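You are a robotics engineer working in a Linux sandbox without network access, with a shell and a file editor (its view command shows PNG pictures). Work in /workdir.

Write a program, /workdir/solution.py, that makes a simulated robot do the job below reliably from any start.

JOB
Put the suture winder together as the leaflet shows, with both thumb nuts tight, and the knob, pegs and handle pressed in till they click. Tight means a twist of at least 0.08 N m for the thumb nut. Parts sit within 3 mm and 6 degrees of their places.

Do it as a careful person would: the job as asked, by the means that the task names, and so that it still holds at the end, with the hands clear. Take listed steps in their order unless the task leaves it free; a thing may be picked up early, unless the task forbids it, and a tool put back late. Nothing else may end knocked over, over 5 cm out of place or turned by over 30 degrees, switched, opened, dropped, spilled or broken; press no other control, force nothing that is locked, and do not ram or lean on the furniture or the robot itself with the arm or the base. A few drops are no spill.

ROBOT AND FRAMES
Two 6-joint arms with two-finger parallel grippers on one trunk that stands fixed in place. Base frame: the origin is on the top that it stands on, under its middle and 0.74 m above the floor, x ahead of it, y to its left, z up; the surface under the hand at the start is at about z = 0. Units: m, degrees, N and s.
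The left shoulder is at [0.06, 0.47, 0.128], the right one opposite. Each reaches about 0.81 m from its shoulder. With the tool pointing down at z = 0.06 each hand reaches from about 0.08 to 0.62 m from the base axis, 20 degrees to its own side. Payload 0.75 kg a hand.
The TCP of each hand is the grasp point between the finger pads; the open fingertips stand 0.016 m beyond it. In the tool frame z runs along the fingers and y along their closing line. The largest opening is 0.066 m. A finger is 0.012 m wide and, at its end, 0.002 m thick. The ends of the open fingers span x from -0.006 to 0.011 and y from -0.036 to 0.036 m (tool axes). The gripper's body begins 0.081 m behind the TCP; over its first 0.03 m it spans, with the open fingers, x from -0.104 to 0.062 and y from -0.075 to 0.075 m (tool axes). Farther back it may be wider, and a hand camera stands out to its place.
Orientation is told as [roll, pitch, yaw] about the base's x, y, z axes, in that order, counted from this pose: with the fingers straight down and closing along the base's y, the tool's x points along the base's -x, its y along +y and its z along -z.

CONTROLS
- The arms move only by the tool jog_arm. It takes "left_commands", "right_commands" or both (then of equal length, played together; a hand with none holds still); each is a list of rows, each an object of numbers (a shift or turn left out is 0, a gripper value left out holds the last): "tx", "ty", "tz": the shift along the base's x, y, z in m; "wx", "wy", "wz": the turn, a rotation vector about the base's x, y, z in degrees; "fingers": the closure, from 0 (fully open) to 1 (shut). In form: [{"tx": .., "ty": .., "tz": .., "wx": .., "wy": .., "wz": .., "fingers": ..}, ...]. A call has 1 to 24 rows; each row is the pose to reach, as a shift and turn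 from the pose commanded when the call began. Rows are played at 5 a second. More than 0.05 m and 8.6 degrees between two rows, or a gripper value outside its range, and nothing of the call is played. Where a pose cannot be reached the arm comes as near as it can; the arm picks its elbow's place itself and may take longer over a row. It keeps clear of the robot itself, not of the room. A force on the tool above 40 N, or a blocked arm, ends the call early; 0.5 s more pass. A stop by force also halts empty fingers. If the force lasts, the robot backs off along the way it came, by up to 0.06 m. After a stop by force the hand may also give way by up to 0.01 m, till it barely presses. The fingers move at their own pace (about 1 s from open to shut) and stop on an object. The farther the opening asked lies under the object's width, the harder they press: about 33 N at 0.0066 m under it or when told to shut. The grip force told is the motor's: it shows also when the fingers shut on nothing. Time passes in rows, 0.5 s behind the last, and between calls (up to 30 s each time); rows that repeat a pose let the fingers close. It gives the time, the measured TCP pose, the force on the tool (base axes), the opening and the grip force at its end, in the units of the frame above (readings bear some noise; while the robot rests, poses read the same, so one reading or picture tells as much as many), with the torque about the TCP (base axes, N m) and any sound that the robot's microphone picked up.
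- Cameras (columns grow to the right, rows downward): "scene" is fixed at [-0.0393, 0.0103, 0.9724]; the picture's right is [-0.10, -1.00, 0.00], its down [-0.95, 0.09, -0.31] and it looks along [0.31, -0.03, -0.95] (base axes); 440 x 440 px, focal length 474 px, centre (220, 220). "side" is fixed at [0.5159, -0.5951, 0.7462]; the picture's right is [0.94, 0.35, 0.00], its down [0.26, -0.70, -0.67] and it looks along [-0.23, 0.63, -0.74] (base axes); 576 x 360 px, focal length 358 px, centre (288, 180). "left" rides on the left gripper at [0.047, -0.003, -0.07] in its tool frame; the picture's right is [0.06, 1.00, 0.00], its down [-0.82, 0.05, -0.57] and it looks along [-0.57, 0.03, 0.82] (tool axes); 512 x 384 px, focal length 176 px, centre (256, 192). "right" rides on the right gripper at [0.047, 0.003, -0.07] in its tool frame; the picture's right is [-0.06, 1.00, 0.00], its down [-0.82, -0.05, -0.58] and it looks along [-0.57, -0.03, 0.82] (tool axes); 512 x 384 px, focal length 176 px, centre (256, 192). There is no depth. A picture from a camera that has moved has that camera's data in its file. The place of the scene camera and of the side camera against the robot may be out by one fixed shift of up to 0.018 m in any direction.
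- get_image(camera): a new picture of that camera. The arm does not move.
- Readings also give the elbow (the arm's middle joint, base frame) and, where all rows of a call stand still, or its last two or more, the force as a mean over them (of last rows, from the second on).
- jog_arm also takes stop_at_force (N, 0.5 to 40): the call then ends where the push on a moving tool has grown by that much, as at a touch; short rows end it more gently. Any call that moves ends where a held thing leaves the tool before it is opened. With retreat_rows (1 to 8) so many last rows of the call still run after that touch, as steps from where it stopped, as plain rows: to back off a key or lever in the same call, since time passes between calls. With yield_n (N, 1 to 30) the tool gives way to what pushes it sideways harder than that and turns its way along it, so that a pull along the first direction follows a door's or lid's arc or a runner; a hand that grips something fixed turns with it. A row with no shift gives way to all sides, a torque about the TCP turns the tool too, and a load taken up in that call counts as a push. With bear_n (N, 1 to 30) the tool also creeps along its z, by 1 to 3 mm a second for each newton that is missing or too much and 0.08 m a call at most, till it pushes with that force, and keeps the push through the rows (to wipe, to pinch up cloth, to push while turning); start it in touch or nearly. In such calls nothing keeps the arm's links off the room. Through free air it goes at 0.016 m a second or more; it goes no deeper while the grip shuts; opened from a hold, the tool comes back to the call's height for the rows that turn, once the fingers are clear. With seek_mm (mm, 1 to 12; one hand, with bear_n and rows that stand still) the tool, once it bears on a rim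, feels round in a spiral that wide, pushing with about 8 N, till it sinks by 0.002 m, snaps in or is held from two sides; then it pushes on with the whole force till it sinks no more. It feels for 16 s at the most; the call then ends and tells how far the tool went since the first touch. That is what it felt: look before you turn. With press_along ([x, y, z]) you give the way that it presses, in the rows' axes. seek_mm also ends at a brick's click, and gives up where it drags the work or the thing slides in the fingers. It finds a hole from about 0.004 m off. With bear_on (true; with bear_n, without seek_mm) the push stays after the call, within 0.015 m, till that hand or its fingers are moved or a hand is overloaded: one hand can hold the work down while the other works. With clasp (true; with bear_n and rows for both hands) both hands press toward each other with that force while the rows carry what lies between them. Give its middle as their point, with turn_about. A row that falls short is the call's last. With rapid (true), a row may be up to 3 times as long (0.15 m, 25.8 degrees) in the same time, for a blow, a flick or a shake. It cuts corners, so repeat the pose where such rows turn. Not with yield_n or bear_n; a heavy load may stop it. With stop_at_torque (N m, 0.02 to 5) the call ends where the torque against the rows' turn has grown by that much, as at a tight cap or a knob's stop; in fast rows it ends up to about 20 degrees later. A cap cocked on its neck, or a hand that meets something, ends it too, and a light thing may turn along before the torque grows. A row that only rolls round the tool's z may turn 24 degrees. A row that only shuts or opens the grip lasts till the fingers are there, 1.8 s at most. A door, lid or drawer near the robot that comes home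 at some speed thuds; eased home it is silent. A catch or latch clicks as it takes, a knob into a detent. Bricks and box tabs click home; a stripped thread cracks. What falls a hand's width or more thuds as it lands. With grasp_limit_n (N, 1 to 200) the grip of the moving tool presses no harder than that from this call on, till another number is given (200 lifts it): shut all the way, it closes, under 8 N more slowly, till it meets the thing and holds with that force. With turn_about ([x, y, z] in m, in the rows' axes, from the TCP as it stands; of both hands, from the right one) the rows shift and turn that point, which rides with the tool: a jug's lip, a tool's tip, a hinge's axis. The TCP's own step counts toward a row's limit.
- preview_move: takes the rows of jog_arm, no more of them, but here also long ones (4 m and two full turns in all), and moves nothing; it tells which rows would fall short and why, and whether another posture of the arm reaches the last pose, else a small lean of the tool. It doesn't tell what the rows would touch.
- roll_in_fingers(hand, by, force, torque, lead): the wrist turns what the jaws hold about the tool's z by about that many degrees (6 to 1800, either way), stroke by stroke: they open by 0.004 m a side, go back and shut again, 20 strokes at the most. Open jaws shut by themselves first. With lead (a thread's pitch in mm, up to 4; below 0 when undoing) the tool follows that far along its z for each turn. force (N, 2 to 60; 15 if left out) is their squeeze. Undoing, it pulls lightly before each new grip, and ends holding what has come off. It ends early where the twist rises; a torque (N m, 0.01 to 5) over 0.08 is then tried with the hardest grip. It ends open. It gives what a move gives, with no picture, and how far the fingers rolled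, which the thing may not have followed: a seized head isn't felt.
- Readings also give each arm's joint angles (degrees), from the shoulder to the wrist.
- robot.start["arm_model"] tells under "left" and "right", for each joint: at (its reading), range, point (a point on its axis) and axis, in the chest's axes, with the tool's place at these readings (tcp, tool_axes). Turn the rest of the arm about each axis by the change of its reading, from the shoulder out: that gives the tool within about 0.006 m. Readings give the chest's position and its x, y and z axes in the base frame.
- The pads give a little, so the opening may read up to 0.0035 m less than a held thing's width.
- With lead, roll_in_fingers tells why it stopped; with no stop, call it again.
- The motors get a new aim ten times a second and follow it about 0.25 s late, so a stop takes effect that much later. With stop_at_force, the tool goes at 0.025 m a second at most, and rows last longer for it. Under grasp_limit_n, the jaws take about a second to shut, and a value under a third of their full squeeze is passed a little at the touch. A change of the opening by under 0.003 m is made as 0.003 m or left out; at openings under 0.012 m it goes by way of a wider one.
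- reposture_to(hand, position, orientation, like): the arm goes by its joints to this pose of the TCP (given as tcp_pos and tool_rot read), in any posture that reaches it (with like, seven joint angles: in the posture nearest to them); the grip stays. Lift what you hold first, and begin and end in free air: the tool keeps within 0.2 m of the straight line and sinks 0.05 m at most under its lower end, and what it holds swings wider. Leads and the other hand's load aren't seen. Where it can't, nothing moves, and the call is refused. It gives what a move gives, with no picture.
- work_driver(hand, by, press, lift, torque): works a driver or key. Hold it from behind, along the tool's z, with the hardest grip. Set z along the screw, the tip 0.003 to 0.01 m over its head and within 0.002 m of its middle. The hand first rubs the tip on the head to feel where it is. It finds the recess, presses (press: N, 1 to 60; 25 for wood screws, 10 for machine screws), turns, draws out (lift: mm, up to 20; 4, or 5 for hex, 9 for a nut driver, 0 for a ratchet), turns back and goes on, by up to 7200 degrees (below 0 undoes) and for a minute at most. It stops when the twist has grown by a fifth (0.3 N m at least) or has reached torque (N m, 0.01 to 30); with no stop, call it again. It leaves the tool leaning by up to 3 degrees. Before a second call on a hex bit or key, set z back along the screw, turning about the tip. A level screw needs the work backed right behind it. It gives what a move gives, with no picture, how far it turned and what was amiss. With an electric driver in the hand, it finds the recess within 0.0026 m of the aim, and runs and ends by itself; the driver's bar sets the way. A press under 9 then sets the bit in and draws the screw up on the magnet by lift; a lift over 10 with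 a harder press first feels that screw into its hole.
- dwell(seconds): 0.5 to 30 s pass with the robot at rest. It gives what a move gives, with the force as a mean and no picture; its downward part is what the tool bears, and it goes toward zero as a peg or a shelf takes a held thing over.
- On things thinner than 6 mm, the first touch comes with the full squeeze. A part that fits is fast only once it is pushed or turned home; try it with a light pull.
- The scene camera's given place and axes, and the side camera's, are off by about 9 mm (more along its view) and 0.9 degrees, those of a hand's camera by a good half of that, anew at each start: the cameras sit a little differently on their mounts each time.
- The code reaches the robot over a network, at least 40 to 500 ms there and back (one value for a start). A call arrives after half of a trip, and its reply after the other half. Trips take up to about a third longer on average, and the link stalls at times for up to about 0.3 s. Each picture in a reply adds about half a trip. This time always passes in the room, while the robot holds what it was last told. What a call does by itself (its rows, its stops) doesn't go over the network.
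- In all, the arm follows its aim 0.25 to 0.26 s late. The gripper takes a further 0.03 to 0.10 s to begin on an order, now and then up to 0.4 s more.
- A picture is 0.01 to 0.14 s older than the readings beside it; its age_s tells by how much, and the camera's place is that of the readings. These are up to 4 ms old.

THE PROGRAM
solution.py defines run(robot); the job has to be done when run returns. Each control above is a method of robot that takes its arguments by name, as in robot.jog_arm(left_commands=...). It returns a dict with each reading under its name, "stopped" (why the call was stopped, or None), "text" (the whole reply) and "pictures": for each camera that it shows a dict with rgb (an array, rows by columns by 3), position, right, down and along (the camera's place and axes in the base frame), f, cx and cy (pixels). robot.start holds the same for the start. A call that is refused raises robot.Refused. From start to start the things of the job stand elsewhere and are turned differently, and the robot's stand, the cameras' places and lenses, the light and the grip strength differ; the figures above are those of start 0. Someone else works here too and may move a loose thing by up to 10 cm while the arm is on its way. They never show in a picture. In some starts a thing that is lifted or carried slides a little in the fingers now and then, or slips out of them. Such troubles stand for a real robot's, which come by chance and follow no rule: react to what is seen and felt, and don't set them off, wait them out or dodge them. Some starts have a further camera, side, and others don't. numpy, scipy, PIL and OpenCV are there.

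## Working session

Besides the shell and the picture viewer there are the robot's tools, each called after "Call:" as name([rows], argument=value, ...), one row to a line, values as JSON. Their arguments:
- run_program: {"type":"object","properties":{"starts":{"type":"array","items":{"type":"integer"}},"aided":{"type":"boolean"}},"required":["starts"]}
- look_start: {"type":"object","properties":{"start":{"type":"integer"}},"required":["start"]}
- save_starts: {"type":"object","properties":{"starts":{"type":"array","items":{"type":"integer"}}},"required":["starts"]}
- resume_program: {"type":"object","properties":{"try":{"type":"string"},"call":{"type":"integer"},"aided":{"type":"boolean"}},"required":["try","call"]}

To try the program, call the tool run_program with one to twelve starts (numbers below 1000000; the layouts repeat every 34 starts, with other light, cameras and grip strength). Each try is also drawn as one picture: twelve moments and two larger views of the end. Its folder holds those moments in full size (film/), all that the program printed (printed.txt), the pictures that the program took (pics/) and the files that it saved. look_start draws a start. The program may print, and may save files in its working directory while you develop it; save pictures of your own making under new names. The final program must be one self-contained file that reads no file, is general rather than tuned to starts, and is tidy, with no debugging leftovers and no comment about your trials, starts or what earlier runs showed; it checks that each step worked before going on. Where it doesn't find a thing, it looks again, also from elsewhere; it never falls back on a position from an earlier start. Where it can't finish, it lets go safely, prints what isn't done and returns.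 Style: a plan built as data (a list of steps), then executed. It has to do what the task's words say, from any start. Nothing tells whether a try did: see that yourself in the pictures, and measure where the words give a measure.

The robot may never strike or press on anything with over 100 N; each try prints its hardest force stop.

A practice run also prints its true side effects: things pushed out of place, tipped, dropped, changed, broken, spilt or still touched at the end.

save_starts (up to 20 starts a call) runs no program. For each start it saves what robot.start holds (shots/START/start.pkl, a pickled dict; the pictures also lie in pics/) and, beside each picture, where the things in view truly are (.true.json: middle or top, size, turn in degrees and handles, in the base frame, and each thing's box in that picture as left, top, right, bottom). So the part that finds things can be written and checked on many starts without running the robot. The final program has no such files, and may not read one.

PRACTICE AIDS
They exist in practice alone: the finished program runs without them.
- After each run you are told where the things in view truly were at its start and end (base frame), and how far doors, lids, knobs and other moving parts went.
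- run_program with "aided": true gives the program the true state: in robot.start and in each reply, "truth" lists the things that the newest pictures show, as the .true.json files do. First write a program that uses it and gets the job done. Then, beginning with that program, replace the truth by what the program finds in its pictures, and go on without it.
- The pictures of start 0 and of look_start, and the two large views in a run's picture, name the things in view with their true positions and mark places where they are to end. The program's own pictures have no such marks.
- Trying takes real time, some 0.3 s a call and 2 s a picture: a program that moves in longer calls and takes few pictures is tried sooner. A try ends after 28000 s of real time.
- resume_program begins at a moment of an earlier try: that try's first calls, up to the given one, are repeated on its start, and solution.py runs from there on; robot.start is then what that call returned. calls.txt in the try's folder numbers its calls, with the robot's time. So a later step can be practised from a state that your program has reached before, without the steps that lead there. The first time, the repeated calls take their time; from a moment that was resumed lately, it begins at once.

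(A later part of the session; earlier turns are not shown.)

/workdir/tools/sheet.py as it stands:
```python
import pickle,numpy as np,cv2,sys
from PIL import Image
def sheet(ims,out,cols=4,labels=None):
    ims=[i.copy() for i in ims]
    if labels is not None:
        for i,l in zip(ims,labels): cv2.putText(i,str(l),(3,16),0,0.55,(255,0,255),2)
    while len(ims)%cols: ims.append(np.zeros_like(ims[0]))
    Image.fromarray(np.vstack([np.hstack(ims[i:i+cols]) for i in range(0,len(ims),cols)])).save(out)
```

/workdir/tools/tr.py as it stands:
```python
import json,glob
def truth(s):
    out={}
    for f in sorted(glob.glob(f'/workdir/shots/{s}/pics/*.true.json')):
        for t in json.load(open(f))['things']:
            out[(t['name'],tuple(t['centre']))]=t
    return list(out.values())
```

```bash
cd /workdir; ls; wc -l src/*.py dev/*.py tools/*.py; cat dev/lib.py; cat solution.py
```

```text
dev
pics
runs
shots
solution.py
src
start0
tmp
tools
   27 src/a2_paint.py
  127 src/a_geom.py
  159 src/b_shape.py
  183 src/c_vision.py
  106 src/d_parts.py
  115 src/e_kin.py
  103 src/f_belief.py
  154 src/g_arm.py
  140 src/h_world.py
   49 dev/base0.py
   49 dev/exp1.py
   19 dev/fake.py
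   88 dev/geo.py
   33 dev/lib.py
   13 tools/mont.py
   14 tools/plot.py
    8 tools/sheet.py
    7 tools/tr.py
 1394 total
import pickle,sys,time,glob,os
sys.path.insert(0,'/workdir/tools')
from sheet import sheet
from tr import truth
for f in sorted(glob.glob('/workdir/src/*.py'),key=lambda f:os.path.basename(f).replace('a_','a0_')): exec(compile(open(f).read(),f,'exec'))
np.set_printoptions(precision=2,suppress=True,linewidth=200)
U6=np.array([MM]*3+[DEG]*3)
def rd(o,n): return pose(o[n+'_tcp_pos'],Rotation.from_euler('xyz',o[n+'_tool_rot'],degrees=True).as_matrix()@TOOL_DOWN)
def draw(p,bodies,z=2,crop=None,which=None,reach=3):
    im=cv2.resize(p.rgb.astype(np.uint8),None,fx=z,fy=z,interpolation=cv2.INTER_CUBIC)
    for sh,T in (which or bodies):
        if sh is SHAPES['table']: continue
        o=Outline(p,sh,T,bodies,reach)
        if not len(o.points): continue
        for u,n,ee in zip(o.pixels,o.normals,o.errors(np.zeros(len(o.points)))):
            c=(0,255,0) if abs(ee)<0.7 else (255,160,0) if abs(ee)<100 else (255,0,255)
            P=lambda u:tuple((((u+.5)*z-.5)*16).astype(int))
            if .7<abs(ee)<100: cv2.line(im,P(u),P(u-n*ee),c,1,cv2.LINE_AA,4)
            cv2.circle(im,P(u),14,c,-1,cv2.LINE_AA,4)
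    if crop is not None: im=im[crop[1]*z:crop[3]*z,crop[0]*z:crop[2]*z]
    return np.ascontiguousarray(im)
KIND={'winder base':'base','yellow line reel':'reel','reel axle':'axle','guide roller':'roller','winding wheel':'winding wheel','crank wheel':'crank wheel','axle knob':'knob','thumb nut':'nut','winding peg':'peg','crank handle':'handle','peg block':'block','leaflet':'leaflet','spool rest':'rest'}
def true_frames(TR):
    """start poses from a truth list -> {name: frame}"""
    out={};rest=[t for t in TR if t['name']=='spool rest']
    for t in TR:
        k=KIND[t['name']];R=rz(t['yaw']*DEG)
        if k in('reel','axle','knob'): R=rz(rest[0]['yaw']*DEG)@ry((-90 if k=='axle' else 90)*DEG)
        if k=='handle': R=R@rx(90*DEG)
        T=pose(t['centre']-R@SHAPES[k].middle,R)
        if k in('base','rest','block','leaflet'): T=pose((*t['centre'][:2],0),R)
        out[[n for n in THINGS if THINGS[n]==k and n not in out][0]]=T
    return out
exec(open('/workdir/dev/lib.py').read())
def run(robot):
    s=int(os.getcwd().split('start')[-1])%34
    w=World(robot);LOG=[];TF=true_frames(truth(s))
    def pic(a,tag):
        sh=w.shoot(a);LOG.append((tag,a.hand,sh.joints,sh.opening,sh.picture.rgb.astype(np.uint8),sh.picture.told,sh.picture.f));return sh
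    for a in w.arms.values():
        a.take_aim(backward(a.hand,at_mm(*(a.frame()[:2,3]/MM),330,TOOL_DOWN)))
    for a in w.arms.values(): w.park(a)
    for a in w.arms.values():
        sg=SIDES[a.hand]
        for x,y,f in ((.52,.27,0),(.30,.27,0),(.08,.25,0),(.15,.02,-90),(.42,.02,-90)):
            q=w.viewpoint(a,np.array([x,y*sg,0]),.42,f*sg*DEG)
            if q is None: print('none',a.hand,x,y);continue
            w.travel(a,q);pic(a,'survey')
        w.park(a)
    for n,T in TF.items(): w.things[n].put(None,T,spread_of((.5,.5,.1),(.05,.05,.5)))
    for a in w.arms.values():
        sg=SIDES[a.hand];e=[]
        for k,(f,lean) in enumerate(((-90,0),(0,30),(170,15),(60,30))):
            q=w.viewpoint(a,w.things['base'].middle(),.25,f*sg*DEG,lean*DEG)
            if q is None: print('none',a.hand,f);continue
            w.travel(a,q);sh=pic(a,'base');ok=w.measure_fingers(sh);r=w.measure(sh,w.things['base']);e.append((int(ok),r and round(r.share,2)))
        for n,t in w.things.items():
            if n in('base','leaflet','rest','second peg') or t.middle()[1]*sg<0: continue
            q=w.viewpoint(a,t.middle(),.14,None,15*DEG)
            if q is None: print('none',n);continue
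            w.travel(a,q);sh=pic(a,n);r=w.measure(sh,t);e.append((n[:7],r and round(r.share,2)))
        print(a.hand,e,a.errors.angles/DEG)
        w.park(a)
    pickle.dump(dict(log=LOG,frames={n:t.frame() for n,t in w.things.items() if t.known},cal={n:(a.errors.angles,a.camera.local,a.told_mount) for n,a in w.arms.items()},start=robot.start),open('log.pkl','wb'))
```

```bash
cd /workdir; cat src/a_geom.py src/a2_paint.py src/b_shape.py
```

```text
"""Assembles the suture winder with two soft arms, guided by the hand cameras."""
import functools
import itertools
from dataclasses import dataclass

import cv2
import numpy as np
from scipy.spatial import ConvexHull, cKDTree
from scipy.spatial.distance import cdist
from scipy.spatial.transform import Rotation

MM = 1e-3
DEG = np.pi / 180
EX, EY, EZ = np.eye(3)


# ---------------------------------------------------------------- rigid motions

def turn(vector):
    """Rotation matrix of a rotation vector (radians)."""
    return cv2.Rodrigues(np.asarray(vector, float).reshape(3, 1))[0]


def turn_vector(rotation):
    return Rotation.from_matrix(rotation).as_rotvec()


def about(axis, angle):
    """Rotation matrices about a coordinate axis (0, 1 or 2), for one angle or an array of them."""
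    out = np.zeros(np.shape(angle) + (3, 3))
    i, j = (axis + 1) % 3, (axis + 2) % 3
    out[..., axis, axis] = 1
    out[..., i, i] = out[..., j, j] = np.cos(angle)
    out[..., j, i] = np.sin(angle)
    out[..., i, j] = -np.sin(angle)
    return out


def rx(angle):
    return about(0, angle)


def ry(angle):
    return about(1, angle)


def rz(angle):
    return about(2, angle)


def pose(position=(0, 0, 0), rotation=np.eye(3)):
    out = np.zeros(np.broadcast_shapes(np.shape(position)[:-1], np.shape(rotation)[:-2]) + (4, 4))
    out[..., :3, :3], out[..., :3, 3], out[..., 3, 3] = rotation, position, 1
    return out


def at_mm(x, y, z, rotation=np.eye(3)):
    return pose(np.array([x, y, z]) * MM, rotation)


def inverse(frame):
    return pose(-frame[:3, :3].T @ frame[:3, 3], frame[:3, :3].T)


def carry(frame, points):
    if frame.ndim > 2:
        return points @ frame[..., :3, :3].swapaxes(-1, -2) + frame[..., None, :3, 3]
    return np.asarray(points) @ frame[:3, :3].T + frame[:3, 3]


def nudged(frame, six):
    """The frame shifted by six[:3] and turned about its own origin by six[3:]."""
    return pose(frame[:3, 3] + six[:3], turn(six[3:]) @ frame[:3, :3])


def difference(frame, reference):
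    """The shift and turn that nudge reference into frame."""
    return np.r_[frame[:3, 3] - reference[:3, 3], turn_vector(frame[:3, :3] @ reference[:3, :3].T)]


def shifted(frame, shift):
    return pose(frame[..., :3, 3] + shift, frame[..., :3, :3])


def norm(vector):
    return float(np.linalg.norm(vector))


def unit(vector):
    return np.asarray(vector, float) / max(norm(vector), 1e-12)


def wrap(angle):
    return (angle + np.pi) % (2 * np.pi) - np.pi


def heading(vector):
    return float(np.arctan2(vector[1], vector[0]))


def angle_between(a, b):
    return float(np.arctan2(norm(np.cross(a, b)), np.dot(a, b)))


def align(a, b):
    """The least rotation that takes direction a to direction b."""
    axis = np.cross(a, b)
    if norm(axis) < 1e-9:
        axis = np.cross(a, EX if abs(a[0]) < 0.9 * norm(a) else EY)
    return turn(unit(axis) * angle_between(a, b))




def crossing(vector):
    """The matrix that takes the cross product with a vector."""
    return np.cross(np.eye(3), vector)


def both(rotation):
    """Turns the shift and the turn of a nudge alike."""
    return np.kron(np.eye(2), rotation)


def spread_of(shift, tilt):
    """Covariance of a nudge from its spreads in mm and degrees, each one number or one for each axis."""
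    return np.diag(np.r_[np.broadcast_to(shift, 3) * MM, np.broadcast_to(tilt, 3) * DEG] ** 2)
# ---------------------------------------------------------------- paints

# Mean and spread of (log brightness, log red/green, log blue/green) in the hand cameras.
PAINTS = {
    "any": ((4.9, -0.1, -0.1), (0.5, 0.5, 0.5)),
    "mask": ((3.7, 0.0, 0.0), (0.4, 0.1, 0.1)),
    "finger": ((3.7, 0.0, 0.0), (0.3, 0.1, 0.1)),
    "table": ((4.95, -0.22, -0.2), (0.35, 0.06, 0.06)),
    "blue": ((4.35, -0.17, 0.38), (0.4, 0.1, 0.14)),
    "navy": ((3.8, -0.25, 0.42), (0.35, 0.14, 0.16)),
    "white": ((5.2, 0.0, -0.04), (0.35, 0.05, 0.06)),
    "red": ((4.2, 1.05, -0.05), (0.4, 0.25, 0.12)),
    "brass": ((4.3, 0.25, -1.0), (0.4, 0.12, 0.3)),
    "yellow": ((4.5, 0.0, -1.2), (0.4, 0.1, 0.4)),
    "wood": ((4.7, 0.3, -0.45), (0.4, 0.1, 0.13)),
    "black": ((3.8, 0.0, 0.02), (0.35, 0.1, 0.1)),
    "hole": ((3.7, 0.1, -0.05), (0.5, 0.25, 0.2)),
    "steel": ((4.8, -0.05, -0.03), (0.5, 0.12, 0.15)),
    "print": ((4.9, -0.05, -0.08), (0.4, 0.12, 0.1)),
    "ring": ((4.3, -0.6, -0.35), (0.4, 0.2, 0.15)),
}
PAINT = {name: number for number, name in enumerate(PAINTS)}
PAINT_MEAN = np.array([mean for mean, _ in PAINTS.values()])
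PAINT_WEIGHT = np.array([np.diag(1 / np.square(spread)) for _, spread in PAINTS.values()])


TABLE_COLOUR = np.array([135.0, 172.0, 140.0])
# ---------------------------------------------------------------- solids and their outlines

LINE, CIRCLE, FLANK = range(3)


def hull(paint, points):
    """Convex solid through points (mm)."""
    return [("hull", paint, np.array(points, float) * MM)]


def box(paint, xs, ys, zs, rounding=0.0):
    corners = []
    for signs in itertools.product((0, 1), repeat=3):
        corner = np.array([span[s] for span, s in zip((xs, ys, zs), signs)], float)
        inward = rounding * (1 - 2 * np.array(signs))
        ways = np.vstack([np.eye(3), (1 - np.eye(3)) / np.sqrt(2)])
        corners += list(corner + inward * (1 - ways)) if rounding else [corner]
    return hull(paint, corners)


def lathe(paint, profile, at=(0, 0, 0), axis=EZ):
    """Stack of cones through a profile of (radius, height) in mm."""
    at, axis = np.array(at, float), np.array(axis, float)
    return [("cone", paint, ((at + h0 * axis) * MM, axis, (h1 - h0) * MM, r0 * MM, r1 * MM))
            for (r0, h0), (r1, h1) in zip(profile, profile[1:]) if h1 > h0]


def disc(paint, radius, at, axis=EZ):
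    """A round patch on a face, such as the mouth of a hole."""
    return lathe(paint, [(radius, 0), (radius, 0.03)], at, axis)


class Shape:
    """A union of convex solids that can be hit by rays and can list the edges a camera may see."""

    def __init__(self, solids):
        self.solids = solids
        planes, starts, hull_paints, cones, cone_paints, edges, extent = [], [], [], [], [], [], []
        for kind, paint, data in solids:
            paint = PAINT[paint]
            if kind == "hull":
                mesh = ConvexHull(data)
                starts.append(len(planes))
                planes += list(np.unique(mesh.equations.round(7), axis=0))
                hull_paints.append(paint)
                extent += list(data)
                edges += [(LINE, paint, 0, 0, *data[a], *data[b], *EX, *EY) for a, b in self.creases(mesh)]
                continue
            foot, axis, length, r0, r1 = data
            head = foot + axis * length
            across = unit(np.cross(axis, EY if abs(axis[1]) < 0.9 else EX))
            frame = (*across, *np.cross(axis, across))
            cones.append((*foot, *axis, length, r0, (r1 - r0) / length))
            cone_paints.append(paint)
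            extent += [end + s * r * np.sqrt(1 - axis.clip(-1, 1) ** 2) for end, r in ((foot, r0), (head, r1))
                       for s in (-1, 1)]
            edges.append((CIRCLE, paint, r1, r1, *head, *head, *frame))
            if length > 0.2 * MM:
                edges.append((CIRCLE, paint, r0, r0, *foot, *foot, *frame))
                edges += [(FLANK + side, paint, r0, r1, *foot, *head, *frame) for side in (0, 1)]
        self.planes, self.starts = np.array(planes, np.float32), starts
        self.cones = np.array(cones)
        self.paints = np.array(hull_paints + cone_paints)
        edges = np.array(edges)
        self.edges = edges[np.sort(np.unique(edges.round(7), axis=0, return_index=True)[1])]
        self.low, self.high = np.min(extent, 0), np.max(extent, 0)
        self.middle, self.radius = (self.low + self.high) / 2, norm(self.high - self.low) / 2

    @staticmethod
    def creases(mesh):
        found = set()
        for face, corners in enumerate(mesh.simplices):
            for k, other in enumerate(mesh.neighbors[face]):
                if mesh.equations[face, :3] @ mesh.equations[other, :3] < 0.998:
                    found.add(tuple(sorted(np.delete(corners, k))))
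        return sorted(found)

    @functools.cache
    def skin(self, spacing):
        """Points on the solids' faces, about `spacing` apart, and the paint of each."""
        points, paints = [], []
        for kind, paint, data in self.solids:
            if kind == "hull":
                found = []
                for a, b, c in data[ConvexHull(data).simplices]:
                    count = int(max(norm(a - b), norm(b - c), norm(c - a)) / spacing) + 2
                    u, v = np.mgrid[:count, :count].reshape(2, -1, 1) / (count - 1)
                    found.append((a + u * (b - a) + v * (c - a))[(u + v)[:, 0] < 1.001])
            else:
                foot, axis, length, r0, r1 = data
                corners, found = np.array([(0, 0), (r0, 0), (r1, length), (0, length)]), []
                for a, b in zip(corners, corners[1:]):
                    for radius, height in np.linspace(a, b, int(norm(b - a) / spacing) + 2):
                        angles = np.linspace(0, 2 * np.pi, int(2 * np.pi * radius / spacing) + 2)
                        ring = rz(angles) @ [radius, 0, height]
                        found.append(foot + ring @ align(EZ, axis).T)
            points.append(np.vstack(found))
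            paints += [PAINT[paint]] * len(points[-1])
        points = np.vstack(points)
        distinct = np.unique((points / (0.75 * spacing)).round(), axis=0, return_index=True)[1]
        return points[distinct], np.array(paints)[distinct]

    def hit(self, origin, rays):
        """Depth and paint where each ray from origin first meets the shape (depth inf for a miss)."""
        depths = []
        with np.errstate(all="ignore"):
            if self.starts:
                slope = rays.astype(np.float32) @ self.planes[:, :3].T
                cross = -(self.planes[:, :3] @ origin.astype(np.float32) + self.planes[:, 3]) / slope
                enter = np.maximum.reduceat(np.where(slope < 0, cross, 0), self.starts, axis=1)
                leave = np.minimum.reduceat(np.where(slope >= 0, cross, np.inf), self.starts, axis=1)
                depths.append(np.where((enter < leave) & (enter > 0), enter, np.inf))
            if len(self.cones):
                start, axis = origin - self.cones[:, :3], self.cones[:, 3:6]
                length, r0, taper = self.cones[:, 6:].T
                height, climb = (start * axis).sum(1), rays @ axis.T
                radius, growth = r0 + taper * height, taper * climb
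                a = (rays ** 2).sum(1)[:, None] - climb ** 2 - growth ** 2
                b = rays @ start.T - height * climb - radius * growth
                c = (start ** 2).sum(1) - height ** 2 - radius ** 2
                root = np.sqrt(b * b - a * c)
                first, second = (-b - root) / a, (-b + root) / a
                low, high = -height / climb, (length - height) / climb
                enter = np.maximum(np.minimum(low, high), np.where((a > 0) | (growth > 0), first, -np.inf))
                leave = np.minimum(np.maximum(low, high), np.where((a > 0) | (growth < 0), second, np.inf))
                depths.append(np.where((enter < leave) & (enter > 0), enter, np.inf))
        depths = np.hstack(depths)
        nearest = depths.argmin(1)
        return depths[np.arange(len(rays)), nearest], self.paints[nearest]

    def sample(self, eye, step):
        """Edge number, angle and run of points about `step` radians apart as seen from eye."""
        kind, r0, r1 = self.edges[:, 0], self.edges[:, 2], self.edges[:, 3]
        foot, head, across, beside = np.split(self.edges[:, 4:], 4, axis=1)
        run, to_eye = head - foot, eye - foot
        length = np.linalg.norm(run, axis=1) + 1e-12
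        along = (to_eye * run).sum(1) / length
        distance = np.linalg.norm(to_eye - run * (along / length).clip(0, 1)[:, None], axis=1)
        u, v = (to_eye * across).sum(1), (to_eye * beside).sum(1)
        grazing = (r0 + (r1 - r0) / length * along) / (np.hypot(u, v) + 1e-12)
        flank = np.arctan2(v, u) + np.where(kind == FLANK, 1, -1) * np.arccos(grazing.clip(-1, 1))
        count = np.where(kind == CIRCLE, np.maximum(12, 2 * np.pi * r0 / (step * distance)),
                         np.minimum(length / (step * distance) + 0.5, 70)).astype(int)
        count[(kind >= FLANK) & (abs(grazing) >= 1)] = 0
        edge = np.repeat(np.arange(len(count)), count)
        share = (np.arange(len(edge)) - np.repeat(np.cumsum(count) - count, count) + 0.5) / count[edge]
        return edge, np.where(kind[edge] == CIRCLE, 2 * np.pi * share, flank[edge]), share

    def points(self, edge, angle, share):
        """Places and tangents of sampled edge points."""
        rows = self.edges[edge]
        r0, r1 = rows[:, 2:3], rows[:, 3:4]
        foot, head, across, beside = np.split(rows[:, 4:], 4, axis=1)
        cos, sin, share = np.cos(angle)[:, None], np.sin(angle)[:, None], share[:, None]
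        radial = cos * across + sin * beside
        tangent = np.where(rows[:, :1] == CIRCLE, cos * beside - sin * across, head - foot + (r1 - r0) * radial)
        return foot + share * (head - foot) + (r0 + share * (r1 - r0)) * radial, tangent
```

```bash
cd /workdir; cat src/c_vision.py src/d_parts.py
```

```text
# ---------------------------------------------------------------- pictures and edges in them

EDGE_NOISE = 0.3


def hue(rgb):
    """Log brightness and two log colour ratios: the ratios hardly change in a shadow."""
    logs = np.log(np.maximum(rgb, 0) + 10.0)
    return np.stack([logs.mean(-1), logs[..., 0] - logs[..., 1], logs[..., 2] - logs[..., 1]], -1)


def misfit(hues, paint):
    """Squared distance, in spreads, of hues from what a paint looks like."""
    off = hues - PAINT_MEAN[paint]
    return np.einsum("...i,...ij,...j->...", off, PAINT_WEIGHT[paint], off)


class Picture:
    def __init__(self, data):
        self.rgb = np.asarray(data["rgb"], np.float32)
        self.f, self.centre = float(data["f"]), np.array([data["cx"], data["cy"]]) - 0.5
        self.size = np.array(self.rgb.shape[1::-1])
        axes = np.array([data["right"], data["down"], data["along"]]).T
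        self.told = pose(data["position"], Rotation.from_matrix(axes).as_matrix())
        self.smooth = cv2.GaussianBlur(self.rgb, (0, 0), 0.6)

    def balance(self, gains):
        self.smooth = self.smooth * np.float32(gains)

    def project(self, points):
        return points[..., :2] / np.maximum(points[..., 2:], 1e-3) * self.f + self.centre

    def rays(self, pixels):
        flat = (np.asarray(pixels, float) - self.centre) / self.f
        return np.concatenate([flat, np.ones_like(flat[..., :1])], -1)

    def inside(self, pixels, margin):
        return ((pixels > margin) & (pixels < self.size - 1 - margin)).all(-1)

    def colours(self, pixels):
        pixels = pixels.astype(np.float32)
        return cv2.remap(self.smooth, pixels[..., 0], pixels[..., 1], cv2.INTER_CUBIC,
                         borderMode=cv2.BORDER_REPLICATE)


def cast(bodies, rays):
    """Depth and paint seen along rays; bodies are (shape, pose in the camera's frame)."""
    depth, paint = np.full(len(rays), np.inf), np.full(len(rays), PAINT["any"])
    lengths = np.linalg.norm(rays, axis=1)
    for shape, frame in bodies:
        middle = carry(frame, shape.middle)
        near = np.flatnonzero((np.linalg.norm(np.cross(rays, middle), axis=1) < shape.radius * lengths))
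        if len(near):
            found, colour = shape.hit(inverse(frame)[:3, 3], rays[near] @ frame[:3, :3])
            first = found < depth[near]
            depth[near[first]], paint[near[first]] = found[first], colour[first]
    return depth, paint


class Outline:
    """Points on a body's visible edges between two paints, with the picture's edges found near each."""

    CLEAR = 1.8

    def __init__(self, picture, shape, frame, bodies, reach, spacing=3.0):
        self.picture = picture
        self.key = shape.sample(inverse(frame)[:3, 3], spacing / picture.f)
        self.points, tangents = shape.points(*self.key)
        seen = carry(frame, self.points)
        self.pixels = picture.project(seen)
        tangents = tangents / np.linalg.norm(tangents, axis=1, keepdims=True)
        run = picture.project(seen + 1e-4 * tangents @ frame[:3, :3].T) - self.pixels
        self.normals = run[:, ::-1] * [1, -1] / (np.linalg.norm(run, axis=1, keepdims=True) + 1e-12)
        self.sides = np.zeros((len(seen), 2), int)
        self.keep((seen[:, 2] > 0.015) & picture.inside(self.pixels, 4))
        for offset in (0.15, self.CLEAR):
            probes = self.pixels[:, None] + np.array([-offset, offset])[:, None] * self.normals[:, None]
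            depth, paint = (a.reshape(-1, 2) for a in cast(bodies, picture.rays(probes).reshape(-1, 3)))
            if offset < 1:
                own = shape.edges[self.key[0], 1:2] == paint
                gap = depth - carry(frame, self.points)[:, 2:]
                self.sides = paint
                self.keep((paint[:, 0] != paint[:, 1]) & (own & (abs(gap) < 3 * MM)).any(1) & (gap > -3 * MM).all(1)
                          & (paint != PAINT["mask"]).all(1))
            else:
                self.keep((paint == self.sides).all(1))
        self.found = self.search(reach) if len(self.points) else np.zeros((0, 3))

    def keep(self, chosen):
        self.key = tuple(part[chosen] for part in self.key)
        self.points, self.pixels = self.points[chosen], self.pixels[chosen]
        self.normals, self.sides = self.normals[chosen], self.sides[chosen]

    def search(self, reach):
        """Offsets along each normal of up to three edges with the right colours on both sides."""
        steps = np.arange(-np.ceil(reach) - 3, np.ceil(reach) + 3.1, 0.5)
        line = self.pixels[:, None] + steps[:, None] * self.normals[:, None]
        beside = 0.8 * self.normals[:, None, ::-1] * [1, -1]
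        profile = sum(self.picture.colours(line + k * beside) for k in (-1, 0, 1)) / 3
        before, after = profile[:, :-8], profile[:, 8:]
        jump = np.linalg.norm(after - before, axis=2)
        slope = np.linalg.norm(profile[:, 5:-3] - profile[:, 3:-5], axis=2)
        first, second = self.sides[:, :1], self.sides[:, 1:]
        a, b = hue(before), hue(after)
        fit = np.maximum(misfit(a, first), misfit(b, second))
        swapped = misfit(a, second) + misfit(b, first) - misfit(a, first) - misfit(b, second)
        good = (fit < 22) & (swapped > 2) & (jump > 0.1 * np.linalg.norm(before + after + 60, axis=2) / 2)
        left, middle, right = slope[:, :-2], slope[:, 1:-1], slope[:, 2:]
        score = np.where((middle > left) & (middle >= right) & good[:, 1:-1] & (middle > 0.2 * jump[:, 1:-1]),
                         middle * np.minimum(swapped[:, 1:-1], 30), 0)
        place = steps[5:-5] + 0.25 * (left - right) / np.minimum(left - 2 * middle + right, -1e-6)
        best = np.argsort(-score, axis=1)[:, :3]
        score, place = np.take_along_axis(score, best, 1), np.take_along_axis(place, best, 1)
        return np.where(score > 0.3 * score[:, :1] + 1e-9, place, 1e3)

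    def offsets(self, frame):
        """How far along its normal each point lies, with the body at frame, from where it was sampled."""
        return ((self.picture.project(carry(frame, self.points)) - self.pixels) * self.normals).sum(1)

    def errors(self, offsets):
        gaps = offsets[:, None] - self.found
        return np.take_along_axis(gaps, abs(gaps).argmin(1)[:, None], 1)[:, 0]



    def slopes(self, frame):
        """Change of each offset with a nudge of the frame."""
        seen = carry(frame, self.points)
        push = np.c_[self.normals, -(self.normals * seen[:, :2]).sum(1) / seen[:, 2]] * self.picture.f / seen[:, 2:]
        return np.c_[push, np.cross(seen - frame[:3, 3], push)]

    def weights(self):
        """Points on one edge share their error, so a long edge counts for less than its points."""
        return 1 / (1 + np.bincount(self.key[0])[self.key[0]] / 6) / EDGE_NOISE ** 2


@dataclass
class Fit:
    frame: np.ndarray
    information: np.ndarray
    pull: np.ndarray
    points: int
    share: float


def fit(picture, shape, expected, covariance, others):
    """The pose near the expected one (camera axes) at which the shape's outline lies on the picture's edges."""
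    values, vectors = np.linalg.eigh(covariance)
    spread = vectors * np.sqrt(values.clip(1e-14))
    guesses = np.random.default_rng(0).normal(size=(200, 6)) * np.linspace(0, 1.6, 200)[:, None]
    depth = max(norm(carry(expected, shape.middle)) - 0.5 * shape.radius, 0.06)
    blur = (norm(spread[:3]) + norm(spread[3:]) * (shape.radius + norm(shape.middle))) * picture.f / depth
    reach, step, frame = float(np.clip(1.5 * blur, 3, 30)), np.zeros(6), expected
    for attempt in range(6):
        outline = Outline(picture, shape, frame, others + [(shape, frame)], reach)
        if len(outline.points) < 8:
            return None
        slopes, weights = outline.slopes(frame) @ spread, outline.weights()

        def errors_at(steps):
            gaps = ((steps - step) @ slopes.T)[..., None] - outline.found
            return np.take_along_axis(gaps, abs(gaps).argmin(-1)[..., None], -1)[..., 0]

        def costs_at(steps, scale):
            return (weights * (1 - 1 / (1 + (errors_at(steps) / scale) ** 2))).sum(1) * 0.5 + (steps ** 2).sum(1)

        steps = guesses[np.argsort(costs_at(guesses, reach / 4))[:10]] if attempt == 0 else step[None]
        for scale in np.geomspace(max(reach / 3, 1), 0.6, 7):
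            errors = errors_at(steps)
            trust = weights / (1 + (errors / scale) ** 2) ** 2
            normal = slopes.T @ (trust[..., None] * slopes) + np.eye(6)
            steps = steps - np.linalg.solve(normal, ((trust * errors) @ slopes + steps)[..., None])[..., 0]
        best = costs_at(steps, 0.7).argmin()
        errors, trust, moved = errors_at(steps)[best], trust[best], abs(slopes @ (steps[best] - step)).max()
        step = steps[best]
        frame = nudged(expected, spread @ step)
        if reach <= 3 and moved < 1.5:
            break
        reach = float(np.clip(moved / 2, 3, max(3, reach * 0.7)))
    slopes = outline.slopes(frame)
    information = slopes.T @ (trust[:, None] * slopes)
    pull = information @ spread @ step - slopes.T @ (trust * errors)
    return Fit(frame, information, pull, len(errors), float((abs(errors) < 0.8).mean()))


# ---------------------------------------------------------------- what the things look like (mm)

PLATE_TOP = 14.2
STUDS = ((30.3, -35.1), (92.85, 11.75))
POST = (-88.0, -58.3)
CHEEKS = (-88.0, 25.0, 67.0)
CHEEK_FACE = 18.6
BLOCK_HOLES = (-45.0, 0.0, 45.0)
PEG_CIRCLE, HANDLE_CIRCLE = 29.0, 26.0


def base_solids():
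    x, y, z = CHEEKS
    solids = box("blue", (-145, 145), (-82.5, 82.5), (0, PLATE_TOP), 3)
    solids += box("white", (-35.1, 55.5), (49.9, 66.2), (PLATE_TOP, PLATE_TOP + 0.2))
    for stud in STUDS:
        solids += lathe("brass", [(9, PLATE_TOP), (9, 18)], (*stud, 0))
        solids += lathe("steel", [(3.95, 18), (3.95, 45.6), (3, 45.6), (3, 56.7), (2, 57.7)], (*stud, 0))
    solids += lathe("navy", [(7, PLATE_TOP), (7, 52)], (*POST, 0)) + disc("white", 7, (*POST, 52))
    solids += lathe("steel", [(2.9, 52), (2.9, 77), (1.9, 78)], (*POST, 0))
    for side in (-1, 1):
        faces = (x + side * 12.45, x + side * CHEEK_FACE)
        solids += hull("navy", [(face, y + end * half, height) for face in faces for end in (-1, 1)
                                for half, height in ((20, PLATE_TOP), (20, 70), (11, 80))])
        solids += disc("hole", 4.4, (faces[0], y, z), -side * EX) + disc("hole", 4.4, (faces[1], y, z), side * EX)
        solids += box("black", (x - 12.45, x + 12.45), sorted((y + side * 25.5, y + side * 32.8)), (PLATE_TOP, 23.2))
    return solids


def rest_solids():
    solids = box("wood", (-85, 85), (-85, 85), (0, 9.8), 1.5)
    for side in (-1, 1):
        solids += box("wood", sorted((side * 12.8, side * 20.2)), (0, 80), (9.8, 33.8))
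        for xs, y in (((-60, -44), -50), ((40, 58), -49)):
            solids += box("wood", xs, sorted((y + side * 11, y + side * 15.5)), (9.8, 14.8))
    return solids


def block_solids():
    corners = [(sx * x, sy * y, z) for x, y in ((67.5, 17), (66.6, 19.1), (64.5, 20))
               for sx in (-1, 1) for sy in (-1, 1) for z in (0, 18)]
    return hull("wood", corners) + [solid for x in BLOCK_HOLES for solid in disc("hole", 4.3, (x, 0, 18))]


def reel_solids():
    solids = lathe("yellow", [(38.6, 3), (38.6, 18)])
    for side in (-1, 1):
        middle, axis = np.array([0, 0, 10.5]), side * EZ
        solids += lathe("black", [(43.6, 7.5), (44.4, 8.3), (44.4, 9.65), (43.6, 10.45)], middle, axis)
        solids += disc("print", 38.4, middle + 10.45 * axis, axis) + disc("ring", 8.7, middle + 10.48 * axis, axis)
        solids += disc("hole", 6.4, middle + 10.51 * axis, axis)
    return solids


def bored(radius, height):
    return disc("hole", radius, (0, 0, height)) + disc("hole", radius, (0, 0, 0), -EZ)


def wheel_solids(paint, radius, holes, hole_radius):
    solids = lathe(paint, [(radius - 1, 0), (radius, 1), (radius, 12), (radius - 1, 13), (13, 13), (13, 27), (12, 28)])
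    return solids + bored(4.1, 28) + [solid for x in holes for solid in disc("hole", hole_radius, (x, 0, 13))]


# A part's z is its axis: it goes into its place with the end at z = 0 first.
SHAPES = {name: Shape(solids) for name, solids in {
    "table": box("table", (-800, 1000), (-900, 900), (-10, 0)),
    "base": base_solids(),
    "rest": rest_solids(),
    "block": block_solids(),
    "leaflet": hull("white", [(x, y, z) for x in (-210, 210) for y, z in ((-96, 3), (-92, 0), (92, 265), (96, 262))]),
    "reel": reel_solids(),
    "axle": (lathe("steel", [(1.5, 0), (3.9, 3), (3.9, 53)])
             + lathe("black", [(11.3, 53), (12, 53.7), (12, 68.3), (11.3, 69)])),
    "knob": lathe("red", [(11.3, 0), (12, 0.7), (12, 15.7), (9.7, 18)]) + disc("hole", 4.2, (0, 0, 0), -EZ),
    "roller": (lathe("white", [(11.5, 0), (12, 0.5), (12, 6.5), (10, 10), (12, 13.5), (12, 19.5), (11.5, 20)])
               + bored(3.25, 20)),
    "winding wheel": wheel_solids("white", 41, (-PEG_CIRCLE, PEG_CIRCLE), 3.75),
    "crank wheel": wheel_solids("red", 35.5, (HANDLE_CIRCLE,), 3.5) + lathe("black", [(36, 2.5), (36, 10.5)]),
    "nut": lathe("brass", [(10.2, 0), (11, 0.8), (11, 11.2), (10.2, 12)]) + bored(3.1, 12),
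    "peg": lathe("steel", [(2.9, 0), (3.5, 0.6), (3.5, 61.4), (2.9, 62)]),
    "handle": (lathe("steel", [(2.4, 0), (3, 0.6), (3, 11.5)])
               + lathe("black", [(6, 11.5), (8, 15.5), (8, 42.5), (6.5, 44)])),
}.items()}


# ---------------------------------------------------------------- the gripper (tool axes)

FULL_OPENING = 0.066
FINGERTIP = np.array([3.0, 0, 16.0]) * MM


def finger_solids(side, opening=0.0):
    """One finger: its sharp end, and a mask for the rest."""
    tip = [(x, y, 16) for x in (-1.9, 8) for y in (0.16, 1.95)]
    waist = [(x, y, -25.9) for x in (-16.9, 16.4) for y in (4.25, 20.3)]
    root = [(x, y, -24) for x in (-17.5, 17) for y in (3, 21)]
    root += [(x, y, z) for x, z in ((-32, -60), (28.5, -42), (30.5, -72)) for y in (6, 26)]
    return [solid for paint, points in (("finger", tip + waist), ("mask", root))
            for solid in hull(paint, np.add(points, (0, opening / 2 / MM, 0)) * (1, side, 1))]


@functools.lru_cache(64)
def fingers_at(opening):
    return Shape(finger_solids(1, opening) + finger_solids(-1, opening))
```

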